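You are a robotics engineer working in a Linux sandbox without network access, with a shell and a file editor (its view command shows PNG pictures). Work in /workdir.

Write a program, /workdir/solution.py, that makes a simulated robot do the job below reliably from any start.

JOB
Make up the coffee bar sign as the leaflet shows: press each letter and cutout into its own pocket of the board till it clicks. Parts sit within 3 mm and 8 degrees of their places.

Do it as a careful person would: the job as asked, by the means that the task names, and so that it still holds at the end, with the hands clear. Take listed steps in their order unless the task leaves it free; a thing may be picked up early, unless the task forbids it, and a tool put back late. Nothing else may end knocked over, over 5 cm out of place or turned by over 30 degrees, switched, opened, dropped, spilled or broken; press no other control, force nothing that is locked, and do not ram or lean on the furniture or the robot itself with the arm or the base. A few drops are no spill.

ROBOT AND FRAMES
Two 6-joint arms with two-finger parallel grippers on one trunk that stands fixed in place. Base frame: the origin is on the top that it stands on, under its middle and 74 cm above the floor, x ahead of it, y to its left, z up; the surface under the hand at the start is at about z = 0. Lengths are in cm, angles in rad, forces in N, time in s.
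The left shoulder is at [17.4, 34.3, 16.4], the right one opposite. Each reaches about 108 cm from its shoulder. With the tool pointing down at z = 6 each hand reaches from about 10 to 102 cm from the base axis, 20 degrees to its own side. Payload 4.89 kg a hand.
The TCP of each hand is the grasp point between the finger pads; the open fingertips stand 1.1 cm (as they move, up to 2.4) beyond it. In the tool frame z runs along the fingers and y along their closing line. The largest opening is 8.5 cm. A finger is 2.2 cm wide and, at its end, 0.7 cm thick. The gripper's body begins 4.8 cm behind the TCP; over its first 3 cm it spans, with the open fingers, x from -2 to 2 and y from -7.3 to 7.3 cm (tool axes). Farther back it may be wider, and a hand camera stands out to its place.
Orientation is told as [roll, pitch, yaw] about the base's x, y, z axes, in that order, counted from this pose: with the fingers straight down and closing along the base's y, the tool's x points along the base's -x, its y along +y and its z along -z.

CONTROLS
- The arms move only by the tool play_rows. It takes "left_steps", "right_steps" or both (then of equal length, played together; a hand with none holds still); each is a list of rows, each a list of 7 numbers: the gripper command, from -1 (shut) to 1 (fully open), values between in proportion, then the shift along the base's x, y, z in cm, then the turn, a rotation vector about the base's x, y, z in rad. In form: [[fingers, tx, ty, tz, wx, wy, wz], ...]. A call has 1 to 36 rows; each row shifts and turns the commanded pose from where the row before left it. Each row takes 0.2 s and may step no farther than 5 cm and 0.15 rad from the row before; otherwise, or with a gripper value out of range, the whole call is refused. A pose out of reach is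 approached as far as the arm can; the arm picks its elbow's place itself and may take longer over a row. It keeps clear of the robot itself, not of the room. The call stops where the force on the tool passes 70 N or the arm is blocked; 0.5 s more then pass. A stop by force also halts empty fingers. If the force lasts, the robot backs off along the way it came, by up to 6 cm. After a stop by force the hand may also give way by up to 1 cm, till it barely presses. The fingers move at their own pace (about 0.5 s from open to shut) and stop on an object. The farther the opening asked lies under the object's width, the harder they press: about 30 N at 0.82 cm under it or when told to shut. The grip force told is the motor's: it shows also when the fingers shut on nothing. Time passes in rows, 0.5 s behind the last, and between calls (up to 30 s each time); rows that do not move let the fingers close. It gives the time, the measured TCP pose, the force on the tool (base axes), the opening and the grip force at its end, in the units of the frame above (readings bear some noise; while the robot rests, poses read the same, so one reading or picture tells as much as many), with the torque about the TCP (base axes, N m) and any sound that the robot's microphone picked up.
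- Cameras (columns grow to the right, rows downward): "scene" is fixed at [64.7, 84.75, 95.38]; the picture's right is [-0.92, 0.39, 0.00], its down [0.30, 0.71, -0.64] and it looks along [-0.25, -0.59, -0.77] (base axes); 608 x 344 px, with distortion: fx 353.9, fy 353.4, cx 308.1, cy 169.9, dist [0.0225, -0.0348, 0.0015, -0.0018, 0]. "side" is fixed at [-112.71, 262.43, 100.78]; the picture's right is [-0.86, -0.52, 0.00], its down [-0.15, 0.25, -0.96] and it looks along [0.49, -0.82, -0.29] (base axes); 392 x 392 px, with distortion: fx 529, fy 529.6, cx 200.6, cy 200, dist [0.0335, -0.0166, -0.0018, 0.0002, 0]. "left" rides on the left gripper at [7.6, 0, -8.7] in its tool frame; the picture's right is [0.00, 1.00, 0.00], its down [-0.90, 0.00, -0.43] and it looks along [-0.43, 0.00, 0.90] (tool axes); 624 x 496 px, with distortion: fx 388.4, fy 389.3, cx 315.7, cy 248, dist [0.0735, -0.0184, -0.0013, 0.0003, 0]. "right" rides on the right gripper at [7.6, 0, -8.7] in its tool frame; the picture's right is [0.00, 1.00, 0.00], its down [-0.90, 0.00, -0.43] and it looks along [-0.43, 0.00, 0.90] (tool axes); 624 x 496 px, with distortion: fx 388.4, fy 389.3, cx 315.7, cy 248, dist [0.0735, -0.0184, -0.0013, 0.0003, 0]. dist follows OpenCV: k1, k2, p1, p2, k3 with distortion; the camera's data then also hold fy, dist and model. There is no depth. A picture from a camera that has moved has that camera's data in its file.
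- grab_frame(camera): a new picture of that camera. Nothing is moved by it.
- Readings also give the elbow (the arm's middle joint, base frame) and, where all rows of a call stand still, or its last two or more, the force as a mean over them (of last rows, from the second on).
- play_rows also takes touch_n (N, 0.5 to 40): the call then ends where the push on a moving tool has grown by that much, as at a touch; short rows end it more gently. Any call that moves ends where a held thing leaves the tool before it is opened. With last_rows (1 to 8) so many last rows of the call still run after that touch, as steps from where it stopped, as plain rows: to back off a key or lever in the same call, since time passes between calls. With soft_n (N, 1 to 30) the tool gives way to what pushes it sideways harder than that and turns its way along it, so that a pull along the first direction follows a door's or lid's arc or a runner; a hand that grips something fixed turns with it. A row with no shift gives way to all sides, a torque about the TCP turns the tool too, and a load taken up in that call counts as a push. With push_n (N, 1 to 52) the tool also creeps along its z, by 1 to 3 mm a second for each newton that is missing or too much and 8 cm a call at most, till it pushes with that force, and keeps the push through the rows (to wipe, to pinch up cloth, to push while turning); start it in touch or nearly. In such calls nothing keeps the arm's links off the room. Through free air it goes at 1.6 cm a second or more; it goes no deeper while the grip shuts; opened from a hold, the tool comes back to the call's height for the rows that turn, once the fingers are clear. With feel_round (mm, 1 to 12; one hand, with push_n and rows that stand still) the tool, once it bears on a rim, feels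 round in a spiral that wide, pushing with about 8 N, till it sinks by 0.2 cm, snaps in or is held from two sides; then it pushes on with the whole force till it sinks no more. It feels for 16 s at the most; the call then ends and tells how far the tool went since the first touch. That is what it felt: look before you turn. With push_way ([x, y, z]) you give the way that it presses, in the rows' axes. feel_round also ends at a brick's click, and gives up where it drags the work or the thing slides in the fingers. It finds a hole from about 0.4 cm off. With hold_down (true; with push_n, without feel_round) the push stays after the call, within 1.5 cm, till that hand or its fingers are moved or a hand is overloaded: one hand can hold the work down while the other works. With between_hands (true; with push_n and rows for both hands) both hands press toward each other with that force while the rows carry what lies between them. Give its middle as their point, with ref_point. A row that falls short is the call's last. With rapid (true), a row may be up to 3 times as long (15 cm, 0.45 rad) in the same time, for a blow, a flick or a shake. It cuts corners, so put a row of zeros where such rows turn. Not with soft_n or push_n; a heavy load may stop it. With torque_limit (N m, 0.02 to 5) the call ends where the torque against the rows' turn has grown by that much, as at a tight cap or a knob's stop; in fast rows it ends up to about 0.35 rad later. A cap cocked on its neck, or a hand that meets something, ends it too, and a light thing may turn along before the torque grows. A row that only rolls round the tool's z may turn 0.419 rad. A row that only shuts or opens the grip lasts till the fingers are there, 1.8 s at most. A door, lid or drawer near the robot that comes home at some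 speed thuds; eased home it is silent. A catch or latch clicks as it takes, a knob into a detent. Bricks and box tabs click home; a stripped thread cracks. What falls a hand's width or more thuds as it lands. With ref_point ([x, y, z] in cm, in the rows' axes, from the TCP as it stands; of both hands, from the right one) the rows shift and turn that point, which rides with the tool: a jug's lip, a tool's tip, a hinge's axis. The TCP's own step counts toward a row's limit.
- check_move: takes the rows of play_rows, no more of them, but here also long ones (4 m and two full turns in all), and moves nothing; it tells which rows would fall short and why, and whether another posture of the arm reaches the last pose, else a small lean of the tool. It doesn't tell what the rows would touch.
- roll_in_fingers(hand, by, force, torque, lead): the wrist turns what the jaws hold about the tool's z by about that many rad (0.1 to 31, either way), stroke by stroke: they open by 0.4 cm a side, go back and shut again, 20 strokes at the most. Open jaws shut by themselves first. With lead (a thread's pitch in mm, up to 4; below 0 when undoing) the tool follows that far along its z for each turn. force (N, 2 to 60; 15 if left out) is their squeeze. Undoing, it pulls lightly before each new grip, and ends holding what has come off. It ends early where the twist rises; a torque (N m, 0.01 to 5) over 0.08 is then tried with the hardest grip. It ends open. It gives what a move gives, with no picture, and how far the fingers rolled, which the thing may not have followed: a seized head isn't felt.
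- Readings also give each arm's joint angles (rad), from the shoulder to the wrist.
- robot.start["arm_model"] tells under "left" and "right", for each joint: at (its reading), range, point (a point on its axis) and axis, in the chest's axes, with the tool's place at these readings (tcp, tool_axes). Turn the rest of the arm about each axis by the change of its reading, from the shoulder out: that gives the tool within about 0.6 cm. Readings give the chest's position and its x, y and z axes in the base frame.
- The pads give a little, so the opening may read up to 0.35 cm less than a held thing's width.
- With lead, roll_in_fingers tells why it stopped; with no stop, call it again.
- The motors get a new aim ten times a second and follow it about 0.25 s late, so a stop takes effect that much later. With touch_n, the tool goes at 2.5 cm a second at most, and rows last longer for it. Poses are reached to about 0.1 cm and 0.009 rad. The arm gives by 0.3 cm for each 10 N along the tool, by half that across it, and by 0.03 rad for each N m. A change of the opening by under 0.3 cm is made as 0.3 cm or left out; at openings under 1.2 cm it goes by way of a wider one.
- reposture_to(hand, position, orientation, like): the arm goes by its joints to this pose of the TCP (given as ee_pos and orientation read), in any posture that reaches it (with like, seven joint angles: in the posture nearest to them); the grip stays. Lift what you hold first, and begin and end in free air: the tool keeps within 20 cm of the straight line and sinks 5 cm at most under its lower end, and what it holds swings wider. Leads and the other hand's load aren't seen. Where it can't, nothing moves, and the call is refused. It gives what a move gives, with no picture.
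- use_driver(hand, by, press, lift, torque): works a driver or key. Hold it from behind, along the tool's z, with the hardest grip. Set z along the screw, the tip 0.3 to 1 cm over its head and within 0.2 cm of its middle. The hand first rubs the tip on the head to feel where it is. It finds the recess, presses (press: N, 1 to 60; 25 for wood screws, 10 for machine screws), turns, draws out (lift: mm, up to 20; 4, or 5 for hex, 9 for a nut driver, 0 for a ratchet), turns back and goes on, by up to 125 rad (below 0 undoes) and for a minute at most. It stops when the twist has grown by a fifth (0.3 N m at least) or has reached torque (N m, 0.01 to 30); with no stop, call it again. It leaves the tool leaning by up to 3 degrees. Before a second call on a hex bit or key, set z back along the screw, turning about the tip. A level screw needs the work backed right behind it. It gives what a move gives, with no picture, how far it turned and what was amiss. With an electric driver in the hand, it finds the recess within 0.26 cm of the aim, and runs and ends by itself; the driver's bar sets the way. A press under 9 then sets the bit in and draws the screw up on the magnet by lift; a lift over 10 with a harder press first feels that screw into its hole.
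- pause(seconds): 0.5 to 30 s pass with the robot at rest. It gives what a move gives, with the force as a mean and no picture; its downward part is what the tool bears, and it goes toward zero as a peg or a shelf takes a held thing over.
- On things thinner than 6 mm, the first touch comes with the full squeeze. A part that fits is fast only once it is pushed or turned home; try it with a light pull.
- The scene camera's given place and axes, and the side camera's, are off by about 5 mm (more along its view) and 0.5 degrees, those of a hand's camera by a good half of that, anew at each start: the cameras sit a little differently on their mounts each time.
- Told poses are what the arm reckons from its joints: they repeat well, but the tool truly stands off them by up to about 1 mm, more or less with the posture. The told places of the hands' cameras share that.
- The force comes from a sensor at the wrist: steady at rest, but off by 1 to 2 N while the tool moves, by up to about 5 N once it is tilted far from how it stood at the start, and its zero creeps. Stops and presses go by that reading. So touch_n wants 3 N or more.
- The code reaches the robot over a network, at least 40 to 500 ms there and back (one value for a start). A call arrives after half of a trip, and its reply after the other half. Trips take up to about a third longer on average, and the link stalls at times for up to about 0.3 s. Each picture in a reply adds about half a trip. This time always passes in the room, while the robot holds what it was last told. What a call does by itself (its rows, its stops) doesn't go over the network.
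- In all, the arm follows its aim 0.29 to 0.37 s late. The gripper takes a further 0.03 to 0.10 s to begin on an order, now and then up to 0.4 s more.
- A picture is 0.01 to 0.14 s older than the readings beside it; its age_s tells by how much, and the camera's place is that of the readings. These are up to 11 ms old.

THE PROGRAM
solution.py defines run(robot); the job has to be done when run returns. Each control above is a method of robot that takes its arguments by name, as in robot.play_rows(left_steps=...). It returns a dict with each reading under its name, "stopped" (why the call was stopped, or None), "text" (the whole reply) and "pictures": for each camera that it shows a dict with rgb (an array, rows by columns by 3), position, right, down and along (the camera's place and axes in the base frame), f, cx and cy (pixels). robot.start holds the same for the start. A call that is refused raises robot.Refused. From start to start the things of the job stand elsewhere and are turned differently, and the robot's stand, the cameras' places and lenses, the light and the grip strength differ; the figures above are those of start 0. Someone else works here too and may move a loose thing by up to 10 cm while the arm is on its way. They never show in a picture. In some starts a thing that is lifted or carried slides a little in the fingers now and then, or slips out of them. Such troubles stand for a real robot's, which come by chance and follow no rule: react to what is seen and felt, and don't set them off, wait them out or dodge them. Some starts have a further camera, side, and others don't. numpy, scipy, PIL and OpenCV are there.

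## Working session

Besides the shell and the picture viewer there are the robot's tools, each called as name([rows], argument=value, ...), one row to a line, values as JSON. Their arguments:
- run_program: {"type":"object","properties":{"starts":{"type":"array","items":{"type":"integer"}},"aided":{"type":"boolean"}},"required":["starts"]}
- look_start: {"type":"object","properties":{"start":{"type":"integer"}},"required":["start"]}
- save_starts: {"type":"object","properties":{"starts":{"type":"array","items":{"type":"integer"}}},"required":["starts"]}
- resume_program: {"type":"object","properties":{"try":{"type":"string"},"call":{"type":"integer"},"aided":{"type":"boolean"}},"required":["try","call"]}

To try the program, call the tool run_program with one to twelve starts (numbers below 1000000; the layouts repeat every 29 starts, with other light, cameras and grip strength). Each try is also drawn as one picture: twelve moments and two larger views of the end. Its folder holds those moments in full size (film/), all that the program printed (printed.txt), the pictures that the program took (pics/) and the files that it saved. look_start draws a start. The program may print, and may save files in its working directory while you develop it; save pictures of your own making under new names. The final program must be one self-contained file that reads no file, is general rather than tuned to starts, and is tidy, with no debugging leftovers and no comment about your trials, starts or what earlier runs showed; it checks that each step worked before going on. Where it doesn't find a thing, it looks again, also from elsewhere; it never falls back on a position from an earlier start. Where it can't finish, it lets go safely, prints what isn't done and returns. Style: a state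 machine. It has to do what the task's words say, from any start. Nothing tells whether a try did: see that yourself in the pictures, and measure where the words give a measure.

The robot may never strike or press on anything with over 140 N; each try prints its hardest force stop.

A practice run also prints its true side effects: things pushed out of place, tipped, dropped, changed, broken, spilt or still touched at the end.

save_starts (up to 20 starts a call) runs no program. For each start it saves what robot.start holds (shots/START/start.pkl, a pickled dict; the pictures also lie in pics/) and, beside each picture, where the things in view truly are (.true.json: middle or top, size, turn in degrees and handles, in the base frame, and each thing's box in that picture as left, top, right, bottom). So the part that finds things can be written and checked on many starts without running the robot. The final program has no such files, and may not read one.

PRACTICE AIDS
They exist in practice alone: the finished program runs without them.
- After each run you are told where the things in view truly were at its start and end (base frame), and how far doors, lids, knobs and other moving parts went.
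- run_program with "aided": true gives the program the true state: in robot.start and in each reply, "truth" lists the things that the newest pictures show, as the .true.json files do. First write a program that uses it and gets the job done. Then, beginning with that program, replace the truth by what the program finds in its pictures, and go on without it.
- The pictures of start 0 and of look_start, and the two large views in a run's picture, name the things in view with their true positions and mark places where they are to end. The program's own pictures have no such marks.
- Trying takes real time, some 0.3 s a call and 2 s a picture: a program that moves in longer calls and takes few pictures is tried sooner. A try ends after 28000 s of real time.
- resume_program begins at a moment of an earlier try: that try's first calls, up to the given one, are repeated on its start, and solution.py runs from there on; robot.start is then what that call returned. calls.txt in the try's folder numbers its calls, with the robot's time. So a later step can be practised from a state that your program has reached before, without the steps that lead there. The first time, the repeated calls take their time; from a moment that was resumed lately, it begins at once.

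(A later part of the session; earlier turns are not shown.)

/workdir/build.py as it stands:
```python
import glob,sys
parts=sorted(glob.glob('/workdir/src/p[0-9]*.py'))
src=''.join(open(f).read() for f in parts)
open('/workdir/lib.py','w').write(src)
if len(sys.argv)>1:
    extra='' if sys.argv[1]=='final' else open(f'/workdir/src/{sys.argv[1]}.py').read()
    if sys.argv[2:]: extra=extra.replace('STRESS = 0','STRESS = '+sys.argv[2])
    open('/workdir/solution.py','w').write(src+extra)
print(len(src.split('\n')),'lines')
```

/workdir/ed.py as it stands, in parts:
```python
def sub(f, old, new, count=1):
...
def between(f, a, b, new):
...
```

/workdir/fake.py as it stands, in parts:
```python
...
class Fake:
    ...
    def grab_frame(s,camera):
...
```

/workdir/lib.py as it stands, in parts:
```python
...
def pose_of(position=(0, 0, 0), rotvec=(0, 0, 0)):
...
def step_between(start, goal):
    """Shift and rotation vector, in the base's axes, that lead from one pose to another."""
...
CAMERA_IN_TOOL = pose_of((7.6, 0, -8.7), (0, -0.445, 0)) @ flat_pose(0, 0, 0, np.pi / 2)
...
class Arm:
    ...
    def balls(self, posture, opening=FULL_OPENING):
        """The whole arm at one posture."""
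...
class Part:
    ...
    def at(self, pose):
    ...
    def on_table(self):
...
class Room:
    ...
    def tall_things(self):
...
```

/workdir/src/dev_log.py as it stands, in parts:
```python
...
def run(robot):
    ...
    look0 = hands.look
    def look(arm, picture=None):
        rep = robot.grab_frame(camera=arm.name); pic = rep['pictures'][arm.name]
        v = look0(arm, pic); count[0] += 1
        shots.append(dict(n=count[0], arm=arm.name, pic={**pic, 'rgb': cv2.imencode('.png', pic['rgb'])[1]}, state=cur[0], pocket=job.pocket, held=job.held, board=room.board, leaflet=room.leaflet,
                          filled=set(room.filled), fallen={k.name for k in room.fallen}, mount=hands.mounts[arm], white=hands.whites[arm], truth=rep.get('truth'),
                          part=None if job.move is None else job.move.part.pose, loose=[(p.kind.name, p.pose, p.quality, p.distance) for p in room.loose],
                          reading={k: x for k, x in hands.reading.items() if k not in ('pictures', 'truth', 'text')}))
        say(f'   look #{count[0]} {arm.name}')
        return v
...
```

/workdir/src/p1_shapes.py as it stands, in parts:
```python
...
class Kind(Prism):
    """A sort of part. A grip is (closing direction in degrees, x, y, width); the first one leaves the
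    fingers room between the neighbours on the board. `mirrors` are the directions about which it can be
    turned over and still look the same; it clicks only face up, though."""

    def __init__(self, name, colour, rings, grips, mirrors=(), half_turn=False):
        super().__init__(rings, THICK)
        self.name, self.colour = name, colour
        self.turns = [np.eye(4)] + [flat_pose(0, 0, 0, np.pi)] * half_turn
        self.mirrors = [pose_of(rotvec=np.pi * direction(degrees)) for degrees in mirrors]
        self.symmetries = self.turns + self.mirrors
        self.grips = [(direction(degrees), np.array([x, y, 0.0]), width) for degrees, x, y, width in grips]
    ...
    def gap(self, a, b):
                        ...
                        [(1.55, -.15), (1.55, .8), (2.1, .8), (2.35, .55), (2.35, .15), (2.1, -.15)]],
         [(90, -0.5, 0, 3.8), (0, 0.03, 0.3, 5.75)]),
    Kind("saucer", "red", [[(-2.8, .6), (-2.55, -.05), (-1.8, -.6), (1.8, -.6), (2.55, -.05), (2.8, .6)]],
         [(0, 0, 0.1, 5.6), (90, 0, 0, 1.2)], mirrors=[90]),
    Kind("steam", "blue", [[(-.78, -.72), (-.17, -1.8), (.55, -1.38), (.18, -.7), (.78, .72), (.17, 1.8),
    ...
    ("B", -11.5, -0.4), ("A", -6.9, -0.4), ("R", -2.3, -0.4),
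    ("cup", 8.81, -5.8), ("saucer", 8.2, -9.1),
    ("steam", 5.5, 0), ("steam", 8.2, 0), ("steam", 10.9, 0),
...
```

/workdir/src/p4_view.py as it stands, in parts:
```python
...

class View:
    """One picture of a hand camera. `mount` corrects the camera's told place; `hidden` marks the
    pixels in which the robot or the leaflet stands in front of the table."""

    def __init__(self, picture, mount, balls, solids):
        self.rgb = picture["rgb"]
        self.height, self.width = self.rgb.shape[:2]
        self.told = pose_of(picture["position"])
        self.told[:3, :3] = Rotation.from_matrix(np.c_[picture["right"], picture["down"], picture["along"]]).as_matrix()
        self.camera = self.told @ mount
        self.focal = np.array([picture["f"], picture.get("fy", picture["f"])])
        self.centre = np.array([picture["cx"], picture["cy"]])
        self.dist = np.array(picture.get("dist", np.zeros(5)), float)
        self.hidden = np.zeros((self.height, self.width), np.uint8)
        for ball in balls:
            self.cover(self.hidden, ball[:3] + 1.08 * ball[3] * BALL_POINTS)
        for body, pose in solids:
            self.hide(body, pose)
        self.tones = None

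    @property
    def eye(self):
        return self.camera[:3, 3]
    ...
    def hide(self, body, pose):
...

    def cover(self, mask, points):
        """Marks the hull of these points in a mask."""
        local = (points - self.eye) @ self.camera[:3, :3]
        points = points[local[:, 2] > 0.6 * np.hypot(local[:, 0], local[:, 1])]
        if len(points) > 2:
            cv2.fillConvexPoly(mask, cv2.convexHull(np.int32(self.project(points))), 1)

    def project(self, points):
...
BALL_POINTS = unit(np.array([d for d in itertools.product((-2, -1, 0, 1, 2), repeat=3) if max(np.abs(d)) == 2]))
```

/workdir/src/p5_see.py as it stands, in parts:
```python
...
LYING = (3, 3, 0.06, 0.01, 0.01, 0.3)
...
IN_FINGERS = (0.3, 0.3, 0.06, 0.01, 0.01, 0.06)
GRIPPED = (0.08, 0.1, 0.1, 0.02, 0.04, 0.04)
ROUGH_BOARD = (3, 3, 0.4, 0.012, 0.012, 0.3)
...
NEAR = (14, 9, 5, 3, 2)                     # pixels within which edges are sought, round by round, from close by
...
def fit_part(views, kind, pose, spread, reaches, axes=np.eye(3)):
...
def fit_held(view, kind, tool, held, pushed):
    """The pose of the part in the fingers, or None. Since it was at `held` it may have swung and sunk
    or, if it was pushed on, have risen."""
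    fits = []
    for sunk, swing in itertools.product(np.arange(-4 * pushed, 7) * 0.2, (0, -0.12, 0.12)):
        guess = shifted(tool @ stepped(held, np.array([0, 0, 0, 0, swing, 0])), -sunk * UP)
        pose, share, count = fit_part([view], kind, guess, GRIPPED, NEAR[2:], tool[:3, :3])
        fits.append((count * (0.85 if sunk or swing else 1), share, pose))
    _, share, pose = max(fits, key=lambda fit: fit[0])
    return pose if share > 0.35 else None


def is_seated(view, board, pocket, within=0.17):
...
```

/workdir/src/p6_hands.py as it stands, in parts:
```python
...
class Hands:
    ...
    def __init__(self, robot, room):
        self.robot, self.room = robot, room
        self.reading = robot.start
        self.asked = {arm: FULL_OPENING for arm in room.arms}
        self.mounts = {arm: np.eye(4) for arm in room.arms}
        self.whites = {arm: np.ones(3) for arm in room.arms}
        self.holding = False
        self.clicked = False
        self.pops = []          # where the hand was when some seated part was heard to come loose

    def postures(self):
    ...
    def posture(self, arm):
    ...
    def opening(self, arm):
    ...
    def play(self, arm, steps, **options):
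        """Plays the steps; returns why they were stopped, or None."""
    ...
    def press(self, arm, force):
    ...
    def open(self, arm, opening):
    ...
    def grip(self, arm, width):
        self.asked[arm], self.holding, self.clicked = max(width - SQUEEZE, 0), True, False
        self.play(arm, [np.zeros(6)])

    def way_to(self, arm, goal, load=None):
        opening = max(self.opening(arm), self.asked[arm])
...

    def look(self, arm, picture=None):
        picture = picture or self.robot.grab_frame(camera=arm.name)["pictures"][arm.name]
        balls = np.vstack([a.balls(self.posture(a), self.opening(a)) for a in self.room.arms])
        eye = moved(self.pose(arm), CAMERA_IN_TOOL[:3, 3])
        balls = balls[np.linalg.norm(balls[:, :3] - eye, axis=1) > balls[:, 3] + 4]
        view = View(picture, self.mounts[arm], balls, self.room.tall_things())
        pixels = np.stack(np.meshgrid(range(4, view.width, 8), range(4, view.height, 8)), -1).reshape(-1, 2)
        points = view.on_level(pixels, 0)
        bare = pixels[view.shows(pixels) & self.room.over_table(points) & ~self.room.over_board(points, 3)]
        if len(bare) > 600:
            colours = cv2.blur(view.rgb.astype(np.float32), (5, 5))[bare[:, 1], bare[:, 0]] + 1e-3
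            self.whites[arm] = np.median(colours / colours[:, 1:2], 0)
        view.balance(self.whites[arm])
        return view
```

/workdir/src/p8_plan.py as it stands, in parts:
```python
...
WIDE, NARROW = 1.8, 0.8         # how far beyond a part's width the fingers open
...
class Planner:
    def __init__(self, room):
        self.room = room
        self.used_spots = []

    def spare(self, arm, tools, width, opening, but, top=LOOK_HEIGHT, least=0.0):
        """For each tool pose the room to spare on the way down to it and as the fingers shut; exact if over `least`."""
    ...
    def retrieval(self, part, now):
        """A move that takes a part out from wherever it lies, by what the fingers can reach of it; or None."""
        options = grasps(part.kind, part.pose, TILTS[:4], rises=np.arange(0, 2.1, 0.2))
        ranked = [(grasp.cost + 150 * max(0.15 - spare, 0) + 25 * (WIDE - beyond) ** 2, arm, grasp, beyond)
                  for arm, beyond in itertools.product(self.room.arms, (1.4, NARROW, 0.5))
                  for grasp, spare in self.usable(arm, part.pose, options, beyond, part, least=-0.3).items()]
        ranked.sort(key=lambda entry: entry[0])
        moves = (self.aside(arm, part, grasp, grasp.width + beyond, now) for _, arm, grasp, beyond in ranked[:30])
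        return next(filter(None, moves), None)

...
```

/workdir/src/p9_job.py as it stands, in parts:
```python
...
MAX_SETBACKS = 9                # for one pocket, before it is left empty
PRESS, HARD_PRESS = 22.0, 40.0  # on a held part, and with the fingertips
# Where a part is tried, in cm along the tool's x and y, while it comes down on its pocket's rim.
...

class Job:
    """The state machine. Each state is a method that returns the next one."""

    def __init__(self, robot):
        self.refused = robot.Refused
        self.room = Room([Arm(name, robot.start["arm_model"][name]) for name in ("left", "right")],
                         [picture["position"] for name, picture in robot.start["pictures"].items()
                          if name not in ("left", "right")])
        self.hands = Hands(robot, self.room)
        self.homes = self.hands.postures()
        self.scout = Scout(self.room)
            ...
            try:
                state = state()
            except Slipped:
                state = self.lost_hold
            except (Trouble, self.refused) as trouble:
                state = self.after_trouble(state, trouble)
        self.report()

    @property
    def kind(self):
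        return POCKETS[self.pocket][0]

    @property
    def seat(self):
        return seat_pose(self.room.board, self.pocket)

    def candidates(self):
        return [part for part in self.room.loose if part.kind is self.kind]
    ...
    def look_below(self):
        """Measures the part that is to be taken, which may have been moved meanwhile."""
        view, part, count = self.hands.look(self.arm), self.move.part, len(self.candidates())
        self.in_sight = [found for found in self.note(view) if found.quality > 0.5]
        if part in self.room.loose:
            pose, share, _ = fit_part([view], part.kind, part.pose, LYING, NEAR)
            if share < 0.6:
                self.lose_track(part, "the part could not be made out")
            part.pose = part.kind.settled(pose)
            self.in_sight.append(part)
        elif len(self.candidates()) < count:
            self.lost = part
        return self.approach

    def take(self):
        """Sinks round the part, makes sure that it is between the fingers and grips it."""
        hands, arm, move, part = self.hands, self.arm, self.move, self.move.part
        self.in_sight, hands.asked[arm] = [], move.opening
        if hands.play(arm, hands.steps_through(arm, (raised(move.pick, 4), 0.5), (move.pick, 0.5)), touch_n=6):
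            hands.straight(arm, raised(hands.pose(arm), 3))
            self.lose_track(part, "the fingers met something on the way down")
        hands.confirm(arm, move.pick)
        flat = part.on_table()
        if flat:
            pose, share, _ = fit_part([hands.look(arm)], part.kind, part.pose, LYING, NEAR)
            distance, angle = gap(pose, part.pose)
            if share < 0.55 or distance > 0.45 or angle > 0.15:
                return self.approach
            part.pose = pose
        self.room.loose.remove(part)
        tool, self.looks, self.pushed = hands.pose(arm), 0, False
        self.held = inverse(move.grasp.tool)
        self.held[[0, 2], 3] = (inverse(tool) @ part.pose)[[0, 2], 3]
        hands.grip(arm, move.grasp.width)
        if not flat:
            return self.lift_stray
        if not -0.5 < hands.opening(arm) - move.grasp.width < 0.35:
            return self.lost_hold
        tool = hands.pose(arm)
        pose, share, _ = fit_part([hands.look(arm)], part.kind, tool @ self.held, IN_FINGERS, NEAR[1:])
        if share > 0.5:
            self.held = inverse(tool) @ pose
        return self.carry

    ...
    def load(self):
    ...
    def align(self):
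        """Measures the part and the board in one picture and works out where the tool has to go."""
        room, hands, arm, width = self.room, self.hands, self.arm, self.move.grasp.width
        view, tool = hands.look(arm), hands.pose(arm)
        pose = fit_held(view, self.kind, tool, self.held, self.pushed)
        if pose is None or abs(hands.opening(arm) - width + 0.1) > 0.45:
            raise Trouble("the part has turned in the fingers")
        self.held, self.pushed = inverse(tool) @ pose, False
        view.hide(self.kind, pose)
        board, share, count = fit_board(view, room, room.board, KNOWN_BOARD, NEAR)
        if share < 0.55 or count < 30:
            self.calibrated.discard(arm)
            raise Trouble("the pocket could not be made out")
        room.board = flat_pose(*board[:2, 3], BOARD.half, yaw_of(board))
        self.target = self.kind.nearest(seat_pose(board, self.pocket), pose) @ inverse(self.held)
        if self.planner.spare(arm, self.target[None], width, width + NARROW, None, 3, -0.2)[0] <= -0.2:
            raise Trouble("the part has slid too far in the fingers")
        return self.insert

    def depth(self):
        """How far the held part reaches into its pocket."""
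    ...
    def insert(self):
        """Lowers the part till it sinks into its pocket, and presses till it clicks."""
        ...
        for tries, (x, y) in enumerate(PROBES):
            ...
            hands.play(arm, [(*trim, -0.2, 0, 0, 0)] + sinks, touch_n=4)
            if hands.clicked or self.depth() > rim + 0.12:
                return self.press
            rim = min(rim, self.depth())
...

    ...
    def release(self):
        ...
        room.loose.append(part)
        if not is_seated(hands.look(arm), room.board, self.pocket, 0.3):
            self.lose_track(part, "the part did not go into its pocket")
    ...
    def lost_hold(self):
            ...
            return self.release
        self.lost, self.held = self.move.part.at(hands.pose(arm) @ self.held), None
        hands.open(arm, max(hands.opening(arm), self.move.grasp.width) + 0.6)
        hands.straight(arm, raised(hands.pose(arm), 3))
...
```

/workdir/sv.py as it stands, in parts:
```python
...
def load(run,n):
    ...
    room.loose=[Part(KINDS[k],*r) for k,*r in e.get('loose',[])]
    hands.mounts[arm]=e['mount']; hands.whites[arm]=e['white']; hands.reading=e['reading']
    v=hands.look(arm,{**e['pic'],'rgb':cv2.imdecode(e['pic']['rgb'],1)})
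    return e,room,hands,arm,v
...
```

```bash
cd /workdir && cp -r src src_v2 && cat > /tmp/e1.py <<'E'
from ed import *
# order and grips
sub('p1_shapes.py','''[(90, -0.5, 0, 3.8), (0, 0.03, 0.3, 5.75)]),''','''[(90, -0.5, 0, 3.8), (3.7, 0.05, 0.6, 5.72)]),''')
sub('p1_shapes.py','''[(0, 0, 0.1, 5.6), (90, 0, 0, 1.2)], mirrors=[90]),''','''[(90, 0, 0, 1.2), (0, 0, 0.3, 5.6)], mirrors=[90]),''')
sub('p1_shapes.py','''("cup", 8.81, -5.8), ("saucer", 8.2, -9.1),''','''("saucer", 8.2, -9.1), ("cup", 8.81, -5.8),''')
sub('p1_shapes.py','''A grip is (closing direction in degrees, x, y, width); the first one leaves the
    fingers room between the neighbours on the board. `mirrors` are the directions about which it can be
    turned over and still look the same; it clicks only face up, though."""''','''A grip is (closing direction in degrees, x, y, width), the best one first.
    `mirrors` are the directions about which it can be turned over and still look the same; it clicks
    only face up, though."""''')
# view
between('p4_view.py','class View:','    @property\n    def eye','''class View:
    """One picture of a hand camera. `mount` corrects the camera's told place; `hidden` marks the
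    pixels in which something stands in front of what is looked for."""

    def __init__(self, picture, told, mount):
        self.rgb = picture["rgb"]
        self.height, self.width = self.rgb.shape[:2]
        self.told, self.camera = told, told @ mount
        self.focal = np.array([picture["f"], picture.get("fy", picture["f"])])
        self.centre = np.array([picture["cx"], picture["cy"]])
        self.dist = np.array(picture.get("dist", np.zeros(5)), float)
        self.hidden = np.zeros((self.height, self.width), np.uint8)
        self.tones = None

''')
sub('p4_view.py','''    def cover(self, mask, points):
''','''    def hide_balls(self, balls):
        for ball in balls[np.linalg.norm(balls[:, :3] - self.eye, axis=1) > balls[:, 3] + 4]:
            self.cover(self.hidden, ball[:3] + 1.08 * ball[3] * BALL_POINTS)

    def cover(self, mask, points, value=1):
''')
sub('p4_view.py','''np.int32(self.project(points))), 1)''','''np.int32(self.project(points))), value)''')
between('p6_hands.py','    def look(self, arm, picture=None):','        pixels = np.stack(np.meshgrid(range(4','''    def look(self, arm, subject=None):
        """A picture of the hand's camera. `subject` is the pose of a part right before the fingers, which
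        nothing but the hand itself can hide."""
        self.reading = self.robot.grab_frame(camera=arm.name)
        view = View(self.reading["pictures"][arm.name], self.pose(arm) @ CAMERA_IN_TOOL, self.mounts[arm])
        own, other = (a.balls(self.posture(a), self.opening(a)) for a in (arm, self.room.other(arm)))
        links, hand = np.split(own, [len(arm.LINK_RADII)])
        view.hide_balls(np.vstack([links, other]))
        for body, pose in self.room.tall_things():
            view.hide(body, pose)
        if subject is not None:
            view.cover(view.hidden, subject[:3, 3] + 4.2 * BALL_POINTS, 0)
        view.hide_balls(hand)
''')
sub('p9_job.py','''        view, part, count = self.hands.look(self.arm), self.move.part, len(self.candidates())
''','''        part, count = self.move.part, len(self.candidates())
        view = self.hands.look(self.arm, part.pose)
''')
sub('p9_job.py','''            pose, share, _ = fit_part([hands.look(arm)], part.kind, part.pose, LYING, NEAR)
            distance, angle = gap(pose, part.pose)
            if share < 0.55 or distance > 0.45 or angle > 0.15:''','''            pose, share, count = fit_part([hands.look(arm, part.pose)], part.kind, part.pose, LYING, NEAR)
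            distance, angle = gap(pose, part.pose)
            if count and share < 0.55 or distance > 0.45 or angle > 0.15:''')
sub('p9_job.py','''        tool = hands.pose(arm)
        pose, share, _ = fit_part([hands.look(arm)], part.kind, tool @ self.held, IN_FINGERS, NEAR[1:])
''','''        view, tool = hands.look(arm, part.pose), hands.pose(arm)
        pose, share, _ = fit_part([view], part.kind, tool @ self.held, IN_FINGERS, NEAR[1:])
''')
sub('p9_job.py','''        view, tool = hands.look(arm), hands.pose(arm)
        pose = fit_held(view, self.kind, tool, self.held, self.pushed)
        if pose is None or abs(hands.opening(arm) - width + 0.1) > 0.45:''','''        view, tool = hands.look(arm, hands.pose(arm) @ self.held), hands.pose(arm)
        pose = fit_held(view, self.kind, tool, self.held, self.pushed)
        if pose is None or abs(hands.opening(arm) - hands.gripped) > 0.08:''')
sub('p9_job.py','is_seated(hands.look(arm), room.board','is_seated(hands.look(arm, self.seat), room.board')
sub('p6_hands.py','''        self.holding = False
        self.clicked = False
''','''        self.holding = False
        self.gripped = 0.0      # the opening as the fingers last shut on something
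        self.clicked = False
''')
sub('p6_hands.py','''True, False
        self.play(arm, [np.zeros(6)])
''','''True, False
        self.play(arm, [np.zeros(6)])
        self.gripped = self.opening(arm)
''')
sub('p9_job.py','if not -0.5 < hands.opening(arm) - move.grasp.width < 0.35:','if not -0.5 < hands.gripped - move.grasp.width < 0.35:')
# insertion
between('p9_job.py','PRESS, HARD_PRESS =','\n\nclass Job','''NUDGE, PRESS, HARD_PRESS = 8.0, 22.0, 40.0      # twice on a held part, then with the fingertips
# Where a part is tried, in steps along the tool's x and y, while it comes down on its pocket's rim.
PROBES = 0.125 * np.array([(0, 0), (1, 0), (-1, 0), (0, 1), (0, -1), (2, 0), (-2, 0), (0, 0), (1, 1), (-1, -1),
                           (1, -1), (-1, 1), (0, 2), (0, -2), (3, 0), (-3, 0), (2, 1), (-2, -1), (2, -1), (-2, 1)])
''')
sub('p9_job.py','''            if hands.clicked or self.depth() > rim + 0.12:
''','''            if not hands.clicked and 0.1 < self.depth() - rim < 0.3:
                hands.press(arm, NUDGE)
                self.pushed = True
            if hands.clicked or self.depth() - rim > 0.3:
''')
# retrieval
sub('p8_plan.py','''        self.used_spots = []
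''','''        self.used_spots = []
        self.failed = []        # (kind, width) of each grip that did not hold
''')
sub('p8_plan.py','''        ranked = [(grasp.cost + 150 * max(0.15 - spare, 0) + 25 * (WIDE - beyond) ** 2, arm, grasp, beyond)
''','''        ranked = [(grasp.cost + 2 * grasp.width + 25 * self.failed.count((part.kind, grasp.width))
                   + 150 * max(0.15 - spare, 0) + 25 * (WIDE - beyond) ** 2, arm, grasp, beyond)
''')
sub('p9_job.py','''        self.lost, self.held = self.move.part.at(hands.pose(arm) @ self.held), None
''','''        if not self.move.part.on_table():
            self.planner.failed.append((self.kind, self.move.grasp.width))
        self.lost, self.held = self.move.part.at(hands.pose(arm) @ self.held), None
''')
sub('p5_see.py','GRIPPED = (0.08, 0.1, 0.1, 0.02, 0.04, 0.04)','GRIPPED = (0.06, 0.06, 0.08, 0.02, 0.03, 0.03)')
sub('p5_see.py','fits.append((count * (0.85 if sunk or swing else 1), share, pose))','fits.append((count * 0.85 ** (bool(sunk) + 2 * bool(swing)), share, pose))')
# dev
sub('dev_log.py','''    def look(arm, picture=None):
        rep = robot.grab_frame(camera=arm.name); pic = rep['pictures'][arm.name]
        v = look0(arm, pic); count[0] += 1
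''','''    def look(arm, subject=None):
        v = look0(arm, subject); count[0] += 1; rep = hands.reading; pic = rep['pictures'][arm.name]
''')
sub('dev_log.py',"state=cur[0], pocket=job.pocket,","state=cur[0], subject=subject, kind=job.kind.name, pocket=job.pocket,")
s=open('/workdir/sv.py').read()
s=s.replace("""; hands.reading=e['reading']
    v=hands.look(arm,{**e['pic'],'rgb':cv2.imdecode(e['pic']['rgb'],1)})""","""
    class R: grab_frame=staticmethod(lambda camera: {**e['reading'],'pictures':{camera:{**e['pic'],'rgb':cv2.imdecode(e['pic']['rgb'],1)}}})
    if 'kind' not in e:
        sw={9:10,10:9}; e['pocket']=sw.get(e['pocket'],e['pocket']); e['kind']=1; e['filled']={sw.get(i,i) for i in e['filled']}; room.filled=set(e['filled'])
    hands.robot=R; v=hands.look(arm,e.get('subject',e['part'] if e['state'] in ('take','look_below') else None))""")
open('/workdir/sv.py','w').write(s)
E
cp /tmp/e1.py e1.py && python e1.py && rm e1.py && python build.py && python - <<'E'
from sv import *
for n in (10,11,30,60):
    e,room,hands,arm,v=load('016_start127',n); p=e['pic']
    T=pose_of(p['position']); T[:3,:3]=np.c_[p['right'],p['down'],p['along']]
    print(n,e['state'],step_between(v.told,T).round(4))
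E
python t_y.py 016_start127 | head -30; grep -n "View(\|mkview\|\.look(" t_*.py dv.py | head
```

```text
2156 lines
10 align [ 0.055  -0.0023 -0.1303 -0.0006  0.0008 -0.0004]
11 look_below [ 0.0487 -0.0134 -0.0996 -0.0011 -0.0009 -0.0007]
30 align [ 0.0625 -0.0277 -0.1152 -0.0004  0.0005  0.0006]
60 look_below [ 0.07   -0.0179 -0.1146 -0.0002 -0.0003  0.0006]
127 10 C      l op 4.8 4.8 grip [-0.03 -0.02  0.01 -0.01] align [-0.09  0.01 -0.12 -0.  ] 0.80 85 | 0.93 98
127 14 O      l op 4.8 4.8 grip [ 0.03 -0.07  0.02  0.  ] align [-0.01 -0.01 -0.05  0.  ] 0.88 104 | 0.86 102
127 18 F      l op 4.8 4.8 grip [ 0.03  0.07  0.01 -0.  ] align [ 0.04 -0.   -0.04 -0.01] 0.90 113 | 0.86 108
127 26 F      l op 4.8 4.8 grip [ 0.   -0.07  0.02  0.01] align [-0.03  0.   -0.04  0.01] 0.88 100 | 0.87 100
127 30 E      l op 4.8 4.8 grip [-0.06 -0.09  0.04 -0.02] align [-0.09  0.   -0.07 -0.01] 0.87 129 | 0.88 125
127 40 E      r op 4.84 4.84 grip [-0.07  0.01  0.04 -0.01] align [-0.16  0.01 -0.02 -0.01] 0.83 112 | 0.85 115
127 44 B      r op 4.8 4.8 grip [-0.01 -0.06  0.02  0.  ] align [-0.03  0.01 -0.04 -0.  ] 0.83 105 | 0.81 101
127 48 A      r op 4.8 4.8 grip [-0.01  0.02  0.03  0.01] align [-0.06  0.02 -0.05  0.01] 0.86 120 | 0.88 120
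127 52 R      r op 4.8 4.8 grip [ 0.    0.    0.03 -0.  ] align [ 0.    0.01  0.01 -0.01] 0.86 114 | 0.80 108
127 56 cup    l op 3.81 3.81 grip [-0.04  0.11  0.   -0.01] align [-0.14  0.02 -0.07 -0.  ] 0.77 67 | 0.82 69
127 63 saucer l op 5.61 5.61 grip [ 0.02  0.06  0.01 -0.  ] align [-0.08  0.04 -0.08 -0.01] 0.71 59 | 0.75 48
127 81 saucer l op 5.61 5.61 grip [ 0.06 -0.07  0.05  0.  ] align [-0.04 -0.01 -0.05 -0.  ] 0.14 11 | 0.67 55
127 86 steam  l op 3.63 3.63 grip [0.01 0.05 0.01 0.01] align [-0.02  0.01 -0.04  0.01] 0.81 49 | 0.78 47
127 90 steam  l op 3.63 3.63 grip [-0.01 -0.01  0.02 -0.01] align [-0.08  0.   -0.07  0.  ] 0.63 38 | 0.67 41
127 97 steam  l op 3.63 3.63 grip [0.02 0.08 0.01 0.  ] align [-0.01  0.01 -0.03  0.01] 0.71 42 | 0.60 36
127 101 bean   l op 2.45 2.45 grip [0. 0. 0. 0.] align [-0.07 -0.   -0.09 -0.  ] 0.16 7 | 0.56 25
t_lab.py:8:    v=mkview(hands,log[k]); ims+=[bgr(v),PAL[colour_labels(v,room)]]
t_see.py:10:    views=[mkview(hands,e) for e in log]
t_see.py:19:    views=[mkview(hands,e) for e in log]
t_see2.py:4:views=[mkview(hands,e) for e in log]
t_see2.py:7:views=[mkview(hands,e) for e in log]
dv.py:9:def mkview(hands,entry):
dv.py:11:    return hands.look([a for a in hands.room.arms if a.name==name][0],pic)Traceback (most recent call last):
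  File "/workdir/t_y.py", line 8, in <module>
    p=fit_held(v,k,tool,e['held'],False); _,sh,cnt=fit_part([v],k,p,GRIPPED,(3,2),tool[:3,:3])
                                                   ~~~~~~~~^^^^^^^^^^^^^^^^^^^^^^^^^^^^^^^^^^^
  File "/workdir/lib.py", line 784, in fit_part
    return fit_edges(views, edges_at, pose, spread, reaches, axes)
  File "/workdir/lib.py", line 721, in fit_edges
    rows = np.vstack([edge_misses(view, pose, *edges_at(view, pose), reach) for view in views])
                                               ~~~~~~~~^^^^^^^^^^^^
  File "/workdir/lib.py", line 772, in edges_at
    eye = moved(inverse(pose), view.eye)
                ~~~~~~~^^^^^^
  File "/workdir/lib.py", line 33, in inverse
    out[:3, :3] = pose[:3, :3].T
                  ~~~~^^^^^^^^
TypeError: 'NoneType' object is not subscriptable
```

```bash
cd /workdir && time python t_plan.py 1 2>&1 | tail -32 | cut -c1-200; python build.py dev_log
```

```text
0 C:L35/35>L sa:L35/55w5.6>L | L>L45/45w5.6>Lw5.6>L45/45w5.6>L cu:L15/15>Lw5.72 10s
1 F:L35/35>L E:L15/15>L sa:L45/45w5.6>L | L>L35/55w5.6>L35/55w5.6>L cu:Lw5.72 8s
2 C:Rw3.6>R F:L15/15w3.6>L R:R35/35w3.6>R sa:L15/15w1.9>L45/45w5.6>L | L>L45/45w5.6>R45/45w5.6>R cu:Rw5.72 6s
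3 C:L35/35>L E:L15/15>Ln E:Rw3.6>R A:R15/15>R sa:R45/45w5.6>R | L>L35/55w5.6>L15/15w5.6>Lw5.6>L55/35w5.6>R cu:Lw5.72 8s
4 F:L15/15>L R:L15/15>L sa:L45/45w5.6>L | L>L45/45w5.6>L15/15w5.6>L45/45w5.6>L cu:L35/35w5.72>Lw5.72 st:L35/35>L 8s
5 C:L35/35w3.6>R sa:R45/45w5.6>L | L>L45/45w5.6>L45/45w5.6>L cu:Lw5.72 6s
6 F:L15/15>R E:R15/15w3.6>R B:R15/15w3.6>R sa:R45/45w5.6>R | L>R45/45w5.6>L45/45w5.6>R cu:Rw5.72 6s
7 F:L15/15>L E:L35/35w3.6>L A:L15/15>L R:R35/35>R sa:L45/45w5.6>L | L>L45/45w5.6>L35/55w5.6>L cu:Lw5.72 st:R15/15>R 7s
8 C:Lw3.6>L B:L15/15w3.6>R sa:R45/45w5.6>R | L>L45/45w5.6>L45/45w5.6>L cu:Lw5.72 be:L35/35>L 6s
9 F:L15/15>L F:L15/15>L E:L35/35>L sa:L35/55w5.6>L | L>L45/45w5.6>L45/45w5.6>L cu:Lw5.72 be:L15/15>R 7s
10 A:R15/15>R sa:R45/45w5.6>R | L>L45/45w5.6>R45/45w5.6>L cu:Lw5.72 st:R35/35w1.4>R be:R15/15 4s
11 F:L15/15w3.6>L E:R15/15>R sa:R45/45w5.6>L15/15w5.6 | L15/15w5.6>L>L35/55w5.6>L35/55w5.6>L15/15w5.6 cu:L15/15w5.72 st:L15/15>L 5s
12 O:R35/35>R F:R15/15>R sa:R35/55w5.6>R | L>L35/55w5.6>L35/55w5.6>L cu:L15/15>Lw5.72 5s
13 F:Rw3.6>R F:R15/15>R E:L15/15>L A:L15/15>L sa:L45/45w5.6>L | L>L45/45w5.6>L45/45w5.6>L cu:Lw5.72 5s
14 F:L15/15>L A:L15/15>L sa:R45/45w5.6>L | L>L45/45w5.6>R45/45w5.6>L cu:Lw5.72 st:L35/35w1.4>L 5s
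15 C:L35/35>L F:L15/15w3.6>L sa:L45/45w5.6>L15/15 | L15/15>L45/45w5.6>R35/55w5.6>R15/15 cu:R15/15>Rw5.72 st:R15/15>R 5s
16 O:R35/35>R F:R35/35>R E:R15/15>R R:R15/15w3.6>R sa:L45/45w5.6>L | L>R35/55w5.6>R15/15w5.6>L45/45w5.6>L cu:Lw5.72 7s
17 O:R35/35w3.6>R F:R15/15 F:Rw0.98 E:Rw3.6 R:L15/15>L sa:L45/45w5.6>L | L>L35/55w5.6>L45/45w5.6>L cu:Rw5.72 st:L15/15>L be:L35/35>L 6s
18 O:L35/35>L F:L35/35>R sa:L45/45nw5.6>L | L>L45/45w5.6>L45/45w5.6>L cu:Lw5.72 5s
19 F:L15/15>L sa:R45/45w5.6>L | L>R45/45w5.6>L35/55w5.6>R cu:Rw5.72 st:R15/15>R 6s
20 E:R15/15>L sa:L45/45w5.6>L | L>L45/45w5.6>R35/55w5.6>R cu:Rw5.72 st:R35/35>R be:R15/15>R 5s
21 O:R15/15>R sa:L35/55w5.6>L | L>L35/55w5.6>L35/55w5.6>L cu:Lw5.72 be:R35/35>R 5s
22 C:L35/35>L sa:L45/45w5.6>L | L>L45/45w5.6>L45/45w5.6>L cu:Lw5.72 5s
23 C:R15/15>L F:R15/15w3.6>R R:R15/15>R sa:R45/45w5.6>L | L>R45/45w5.6>R45/45w5.6>L cu:Lw5.72 be:L15/15>L 5s
24 sa:L45/45w5.6>L | L>L45/45w5.6>L45/45w5.6>L cu:Lw5.72 st:L15/15>L 6s
25 E:R35/35>R sa:R45/45w5.6>R | L>L35/55w5.6>R45/45w5.6>R cu:Rw5.72 st:R15/15w1.4>R 5s
26 O:R15/15>R F:R15/15>R F:L15/15w3.6>L A:R15/15>R sa:L35/55w5.6>L | L>R45/45w5.6>R45/45w5.6>R cu:Rw5.72 st:R35/35>R 7s
27 F:L35/35>L B:R15/15w3.6>R sa:R35/55w5.6>R | L>L45/45w5.6>R35/55w5.6>R cu:Rw5.72 st:R15/15>R st:L35/35>L 6s
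28 C:L35/35w3.6>L F:R15/15>R F:R15/15>R E:R15/15>R R:R15/15>R sa:R35/55w5.6>R | L>L45/45w5.6>L45/45w5.6>L cu:Rw5.72 st:L15/15>L be:L15/15>L 8s
2156 lines
real	2m57.140s
user	3m11.408s
sys	0m3.615s
```

run_program(starts=[145,146,156,149])

```text
start 145: the program crashed; ended at 8 s after 5 calls; force stops 0; side effects: none; picture: runs/018_start145/film.png
truly, at the start (base frame, cm): sign board middle [34.6, 18.8, 0.9], turned -83.0 degrees; cream c letter middle [15.9, 50.8, 1.0], turned -8.0 degrees; cream o letter middle [31.5, -9.8, 1.0], turned 111.0 degrees; cream f letter middle [33.6, -24.5, 1.0], turned -135.0 degrees; cream f letter middle [52.4, 52.4, 1.0], turned 144.0 degrees; cream e letter middle [27.2, 42.8, 1.0], turned 17.0 degrees; cream e letter middle [34.5, 57.8, 1.0], turned -4.0 degrees; yellow b letter middle [50.6, -10.5, 1.0], turned -167.0 degrees; yellow a letter middle [16.7, -5.9, 1.0], turned 107.0 degrees; yellow r letter middle [20.3, -17.2, 1.0], turned -151.0 degrees; cup cutout middle [26.9, 53.6, 1.0], turned -119.0 degrees; saucer cutout middle [60.3, 36.5, 0.6], turned 143.0 degrees; steam cutout middle [41.5, -28.3, 1.0], turned 156.0 degrees; steam cutout middle [41.5, -14.4, 1.0], turned 156.0 degrees; steam cutout middle [54.0, 38.6, 1.0], turned -56.0 degrees; bean cutout middle [54.5, 28.1, 1.0], turned -18.0 degrees
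truly, at the end (base frame, cm): sign board middle [34.6, 18.8, 0.9], turned -83.0 degrees; cream c letter middle [15.9, 50.8, 1.0], turned -8.0 degrees; cream o letter middle [31.5, -9.8, 1.0], turned 111.0 degrees; cream f letter middle [33.6, -24.5, 1.0], turned -135.0 degrees; cream f letter middle [52.4, 52.4, 1.0], turned 144.0 degrees; cream e letter middle [27.2, 42.8, 1.0], turned 17.0 degrees; cream e letter middle [34.5, 57.8, 1.0], turned -4.0 degrees; yellow b letter middle [50.6, -10.5, 1.0], turned -167.0 degrees; yellow a letter middle [16.7, -5.9, 1.0], turned 107.0 degrees; cup cutout middle [26.9, 53.6, 1.0], turned -119.0 degrees; saucer cutout middle [60.3, 36.5, 0.6], turned 143.0 degrees; steam cutout middle [41.5, -28.3, 1.0], turned 156.0 degrees; steam cutout middle [41.5, -14.4, 1.0], turned 156.0 degrees; steam cutout middle [54.0, 38.6, 1.0], turned -56.0 degrees; bean cutout middle [54.5, 28.1, 1.0], turned -18.0 degrees; bean cutout middle [17.1, 15.7, 1.0], turned 80.0 degrees
Traceback (most recent call last):
  File "solution.py", line 2243, in run
    try: job.run()
         ~~~~~~~^^
  File "solution.py", line 1675, in run
    state = state()
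  File "solution.py", line 2240, in g
    return f()
  File "solution.py", line 1753, in survey
    views.append(self.look_round())
                 ~~~~~~~~~~~~~~~^^
  File "solution.py", line 1723, in look_round
    return self.hands.go_look(self.arm, posture)
           ~~~~~~~~~~~~~~~~~~^^^^^^^^^^^^^^^^^^^
  File "solution.py", line 1280, in go_look
    return self.look(arm)
           ~~~~~~~~~^^^^^
  File "solution.py", line 2181, in look
    v = look0(arm, subject); count[0] += 1; rep = hands.reading; pic = rep['pictures'][arm.name]
  File "solution.py", line 1286, in look
    view = View(self.reading["pictures"][arm.name], self.pose(arm) @ CAMERA_IN_TOOL, self.mounts[arm])
                                                    ~~~~~~~~~^^^^^
  File "solution.py", line 1150, in pose
    pose = pose_of(self.reading[arm.name + "_ee_pos"])
                   ~~~~~~~~~~~~^^^^^^^^^^^^^^^^^^^^^^
KeyError: 'right_ee_pos'

Traceback (most recent call last):
  File "solution.py", line 2247, in run
    print('robot time', hands.reading['time_s'], 'pictures', count[0], 'cpu', round(time.process_time()))
                        ~~~~~~~~~~~~~^^^^^^^^^^
KeyError: 'time_s'

start 146: the program crashed; ended at 10 s after 5 calls; force stops 0; side effects: none; picture: runs/018_start146/film.png
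truly, at the start (base frame, cm): sign board middle [36.0, 20.0, 0.9], turned -90.0 degrees; cream c letter middle [40.6, 61.9, 1.0], turned -22.0 degrees; cream o letter middle [45.4, 1.5, 1.0], turned -90.0 degrees; cream f letter middle [14.5, -24.9, 1.0], turned -160.0 degrees; cream f letter middle [19.8, 70.3, 1.0], turned -134.0 degrees; cream e letter middle [31.0, 42.7, 1.0], turned 79.0 degrees; cream e letter middle [15.5, 22.0, 1.0], turned 100.0 degrees; yellow b letter middle [22.3, -1.7, 1.0], turned 74.0 degrees; yellow a letter middle [14.8, 6.8, 1.0], turned -30.0 degrees; yellow r letter middle [38.4, -21.2, 1.0], turned 79.0 degrees; cup cutout middle [49.7, 61.6, 1.0], turned -147.0 degrees; saucer cutout middle [41.7, 53.7, 0.6], turned 54.0 degrees; steam cutout middle [33.3, -1.7, 1.0], turned 33.0 degrees; steam cutout middle [38.9, -8.2, 1.0], turned 32.0 degrees; steam cutout middle [27.1, 58.0, 1.0], turned 81.0 degrees; bean cutout middle [51.1, 15.8, 1.0], turned -65.0 degrees
truly, at the end (base frame, cm): sign board middle [36.0, 20.0, 0.9], turned -90.0 degrees; cream c letter middle [40.6, 61.9, 1.0], turned -22.0 degrees; cream o letter middle [45.4, 1.5, 1.0], turned -90.0 degrees; cream f letter middle [14.5, -24.9, 1.0], turned -160.0 degrees; cream f letter middle [19.8, 70.3, 1.0], turned -134.0 degrees; cream e letter middle [31.0, 42.7, 1.0], turned 79.0 degrees; cream e letter middle [15.5, 22.0, 1.0], turned 100.0 degrees; yellow b letter middle [22.3, -1.7, 1.0], turned 74.0 degrees; yellow a letter middle [14.8, 6.8, 1.0], turned -30.0 degrees; yellow r letter middle [38.4, -21.2, 1.0], turned 79.0 degrees; cup cutout middle [49.7, 61.6, 1.0], turned -147.0 degrees; saucer cutout middle [41.7, 53.7, 0.6], turned 54.0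 degrees; steam cutout middle [33.3, -1.7, 1.0], turned 33.0 degrees; steam cutout middle [38.9, -8.2, 1.0], turned 32.0 degrees; steam cutout middle [27.1, 58.0, 1.0], turned 81.0 degrees; bean cutout middle [51.1, 15.8, 1.0], turned -65.0 degrees
Traceback (most recent call last):
  File "solution.py", line 2243, in run
    try: job.run()
         ~~~~~~~^^
  File "solution.py", line 1675, in run
    state = state()
  File "solution.py", line 2240, in g
    return f()
  File "solution.py", line 1753, in survey
    views.append(self.look_round())
                 ~~~~~~~~~~~~~~~^^
  File "solution.py", line 1723, in look_round
    return self.hands.go_look(self.arm, posture)
           ~~~~~~~~~~~~~~~~~~^^^^^^^^^^^^^^^^^^^
  File "solution.py", line 1280, in go_look
    return self.look(arm)
           ~~~~~~~~~^^^^^
  File "solution.py", line 2181, in look
    v = look0(arm, subject); count[0] += 1; rep = hands.reading; pic = rep['pictures'][arm.name]
  File "solution.py", line 1286, in look
    view = View(self.reading["pictures"][arm.name], self.pose(arm) @ CAMERA_IN_TOOL, self.mounts[arm])
                                                    ~~~~~~~~~^^^^^
  File "solution.py", line 1150, in pose
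    pose = pose_of(self.reading[arm.name + "_ee_pos"])
                   ~~~~~~~~~~~~^^^^^^^^^^^^^^^^^^^^^^
KeyError: 'right_ee_pos'

Traceback (most recent call last):
  File "solution.py", line 2247, in run
    print('robot time', hands.reading['time_s'], 'pictures', count[0], 'cpu', round(time.process_time()))
                        ~~~~~~~~~~~~~^^^^^^^^^^
KeyError: 'time_s'

start 156: the program crashed; ended at 9 s after 5 calls; force stops 0; side effects: none; picture: runs/018_start156/film.png
truly, at the start (base frame, cm): sign board middle [22.0, 16.8, 0.9], turned 180.0 degrees; cream c letter middle [35.4, 61.3, 1.0], turned -28.0 degrees; cream o letter middle [41.2, -0.8, 1.0], turned 48.0 degrees; cream f letter middle [48.6, -12.2, 1.0], turned 135.0 degrees; cream f letter middle [12.7, 56.2, 1.0], turned -12.0 degrees; cream e letter middle [30.6, 52.5, 1.0], turned -101.0 degrees; cream e letter middle [21.5, 38.1, 1.0], turned -154.0 degrees; yellow b letter middle [34.4, -11.6, 1.0], turned -93.0 degrees; yellow a letter middle [28.9, -25.7, 1.0], turned 66.0 degrees; yellow r letter middle [17.4, -1.1, 1.0], turned -160.0 degrees; cup cutout middle [42.9, 43.3, 1.0], turned -91.0 degrees; saucer cutout middle [39.8, 34.2, 0.6], turned -124.0 degrees; steam cutout middle [8.8, -6.2, 1.0], turned -84.0 degrees; steam cutout middle [26.1, 0.7, 1.0], turned -61.0 degrees; steam cutout middle [21.6, 71.2, 1.0], turned -30.0 degrees; bean cutout middle [47.3, 68.4, 1.0], turned -72.0 degrees
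truly, at the end (base frame, cm): sign board middle [22.0, 16.8, 0.9], turned 180.0 degrees; cream c letter middle [35.4, 61.3, 1.0], turned -28.0 degrees; cream o letter middle [41.2, -0.8, 1.0], turned 48.0 degrees; cream f letter middle [48.6, -12.2, 1.0], turned 135.0 degrees; cream f letter middle [12.7, 56.2, 1.0], turned -12.0 degrees; cream e letter middle [30.6, 52.5, 1.0], turned -101.0 degrees; cream e letter middle [21.5, 38.1, 1.0], turned -154.0 degrees; yellow b letter middle [34.4, -11.6, 1.0], turned -93.0 degrees; yellow a letter middle [28.9, -25.7, 1.0], turned 66.0 degrees; yellow r letter middle [17.4, -1.1, 1.0], turned -160.0 degrees; cup cutout middle [42.9, 43.3, 1.0], turned -91.0 degrees; saucer cutout middle [39.8, 34.2, 0.6], turned -124.0 degrees; steam cutout middle [8.8, -6.2, 1.0], turned -84.0 degrees; steam cutout middle [26.1, 0.7, 1.0], turned -61.0 degrees; steam cutout middle [21.6, 71.2, 1.0], turned -30.0 degrees; bean cutout middle [47.3, 68.4, 1.0], turned -72.0 degrees
Traceback (most recent call last):
  File "solution.py", line 2243, in run
    try: job.run()
         ~~~~~~~^^
  File "solution.py", line 1675, in run
    state = state()
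  File "solution.py", line 2240, in g
    return f()
  File "solution.py", line 1753, in survey
    views.append(self.look_round())
                 ~~~~~~~~~~~~~~~^^
  File "solution.py", line 1723, in look_round
    return self.hands.go_look(self.arm, posture)
           ~~~~~~~~~~~~~~~~~~^^^^^^^^^^^^^^^^^^^
  File "solution.py", line 1280, in go_look
    return self.look(arm)
           ~~~~~~~~~^^^^^
  File "solution.py", line 2181, in look
    v = look0(arm, subject); count[0] += 1; rep = hands.reading; pic = rep['pictures'][arm.name]
  File "solution.py", line 1286, in look
    view = View(self.reading["pictures"][arm.name], self.pose(arm) @ CAMERA_IN_TOOL, self.mounts[arm])
                                                    ~~~~~~~~~^^^^^
  File "solution.py", line 1150, in pose
    pose = pose_of(self.reading[arm.name + "_ee_pos"])
                   ~~~~~~~~~~~~^^^^^^^^^^^^^^^^^^^^^^
KeyError: 'right_ee_pos'

Traceback (most recent call last):
  File "solution.py", line 2247, in run
    print('robot time', hands.reading['time_s'], 'pictures', count[0], 'cpu', round(time.process_time()))
                        ~~~~~~~~~~~~~^^^^^^^^^^
KeyError: 'time_s'

start 149: the program crashed; ended at 7 s after 5 calls; force stops 0; side effects: none; picture: runs/018_start149/film.png
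truly, at the start (base frame, cm): sign board middle [35.0, 0.2, 0.9], turned -89.0 degrees; cream c letter middle [25.9, 30.7, 1.0], turned 160.0 degrees; cream o letter middle [44.4, -29.0, 1.0], turned 30.0 degrees; cream f letter middle [36.8, -47.6, 1.0], turned -105.0 degrees; cream f letter middle [14.6, 26.0, 1.0], turned 136.0 degrees; cream e letter middle [44.7, 32.3, 1.0], turned -155.0 degrees; cream e letter middle [36.1, 21.7, 1.0], turned -160.0 degrees; yellow b letter middle [29.1, -22.6, 1.0], turned -101.0 degrees; yellow a letter middle [36.6, -27.3, 1.0], turned 161.0 degrees; yellow r letter middle [21.1, -43.3, 1.0], turned -112.0 degrees; cup cutout middle [20.2, 48.6, 1.0], turned 74.0 degrees; saucer cutout middle [24.7, 22.3, 0.6], turned 89.0 degrees; steam cutout middle [17.1, -30.0, 1.0], turned -166.0 degrees; steam cutout middle [43.7, -19.5, 1.0], turned -171.0 degrees; steam cutout middle [50.9, -0.8, 1.0], turned 104.0 degrees; bean cutout middle [15.5, 2.4, 1.0], turned -91.0 degrees
truly, at the end (base frame, cm): sign board middle [35.0, 0.2, 0.9], turned -89.0 degrees; cream c letter middle [25.9, 30.7, 1.0], turned 160.0 degrees; cream o letter middle [44.4, -29.0, 1.0], turned 30.0 degrees; cream f letter middle [36.8, -47.6, 1.0], turned -105.0 degrees; cream f letter middle [14.6, 26.0, 1.0], turned 136.0 degrees; cream e letter middle [44.7, 32.3, 1.0], turned -155.0 degrees; cream e letter middle [36.1, 21.7, 1.0], turned -160.0 degrees; yellow b letter middle [29.1, -22.6, 1.0], turned -101.0 degrees; yellow a letter middle [36.6, -27.3, 1.0], turned 161.0 degrees; yellow r letter middle [21.1, -43.3, 1.0], turned -112.0 degrees; cup cutout middle [20.2, 48.6, 1.0], turned 74.0 degrees; saucer cutout middle [24.7, 22.3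, 0.6], turned 89.0 degrees; steam cutout middle [17.1, -30.0, 1.0], turned -166.0 degrees; steam cutout middle [43.7, -19.5, 1.0], turned -171.0 degrees; steam cutout middle [50.9, -0.8, 1.0], turned 104.0 degrees; bean cutout middle [15.5, 2.4, 1.0], turned -91.0 degrees
Traceback (most recent call last):
  File "solution.py", line 2243, in run
    try: job.run()
         ~~~~~~~^^
  File "solution.py", line 1675, in run
    state = state()
  File "solution.py", line 2240, in g
    return f()
  File "solution.py", line 1753, in survey
    views.append(self.look_round())
                 ~~~~~~~~~~~~~~~^^
  File "solution.py", line 1723, in look_round
    return self.hands.go_look(self.arm, posture)
           ~~~~~~~~~~~~~~~~~~^^^^^^^^^^^^^^^^^^^
  File "solution.py", line 1280, in go_look
    return self.look(arm)
           ~~~~~~~~~^^^^^
  File "solution.py", line 2181, in look
    v = look0(arm, subject); count[0] += 1; rep = hands.reading; pic = rep['pictures'][arm.name]
  File "solution.py", line 1286, in look
    view = View(self.reading["pictures"][arm.name], self.pose(arm) @ CAMERA_IN_TOOL, self.mounts[arm])
                                                    ~~~~~~~~~^^^^^
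  File "solution.py", line 1150, in pose
    pose = pose_of(self.reading[arm.name + "_ee_pos"])
                   ~~~~~~~~~~~~^^^^^^^^^^^^^^^^^^^^^^
KeyError: 'left_ee_pos'

Traceback (most recent call last):
  File "solution.py", line 2247, in run
    print('robot time', hands.reading['time_s'], 'pictures', count[0], 'cpu', round(time.process_time()))
                        ~~~~~~~~~~~~~^^^^^^^^^^
KeyError: 'time_s'
```

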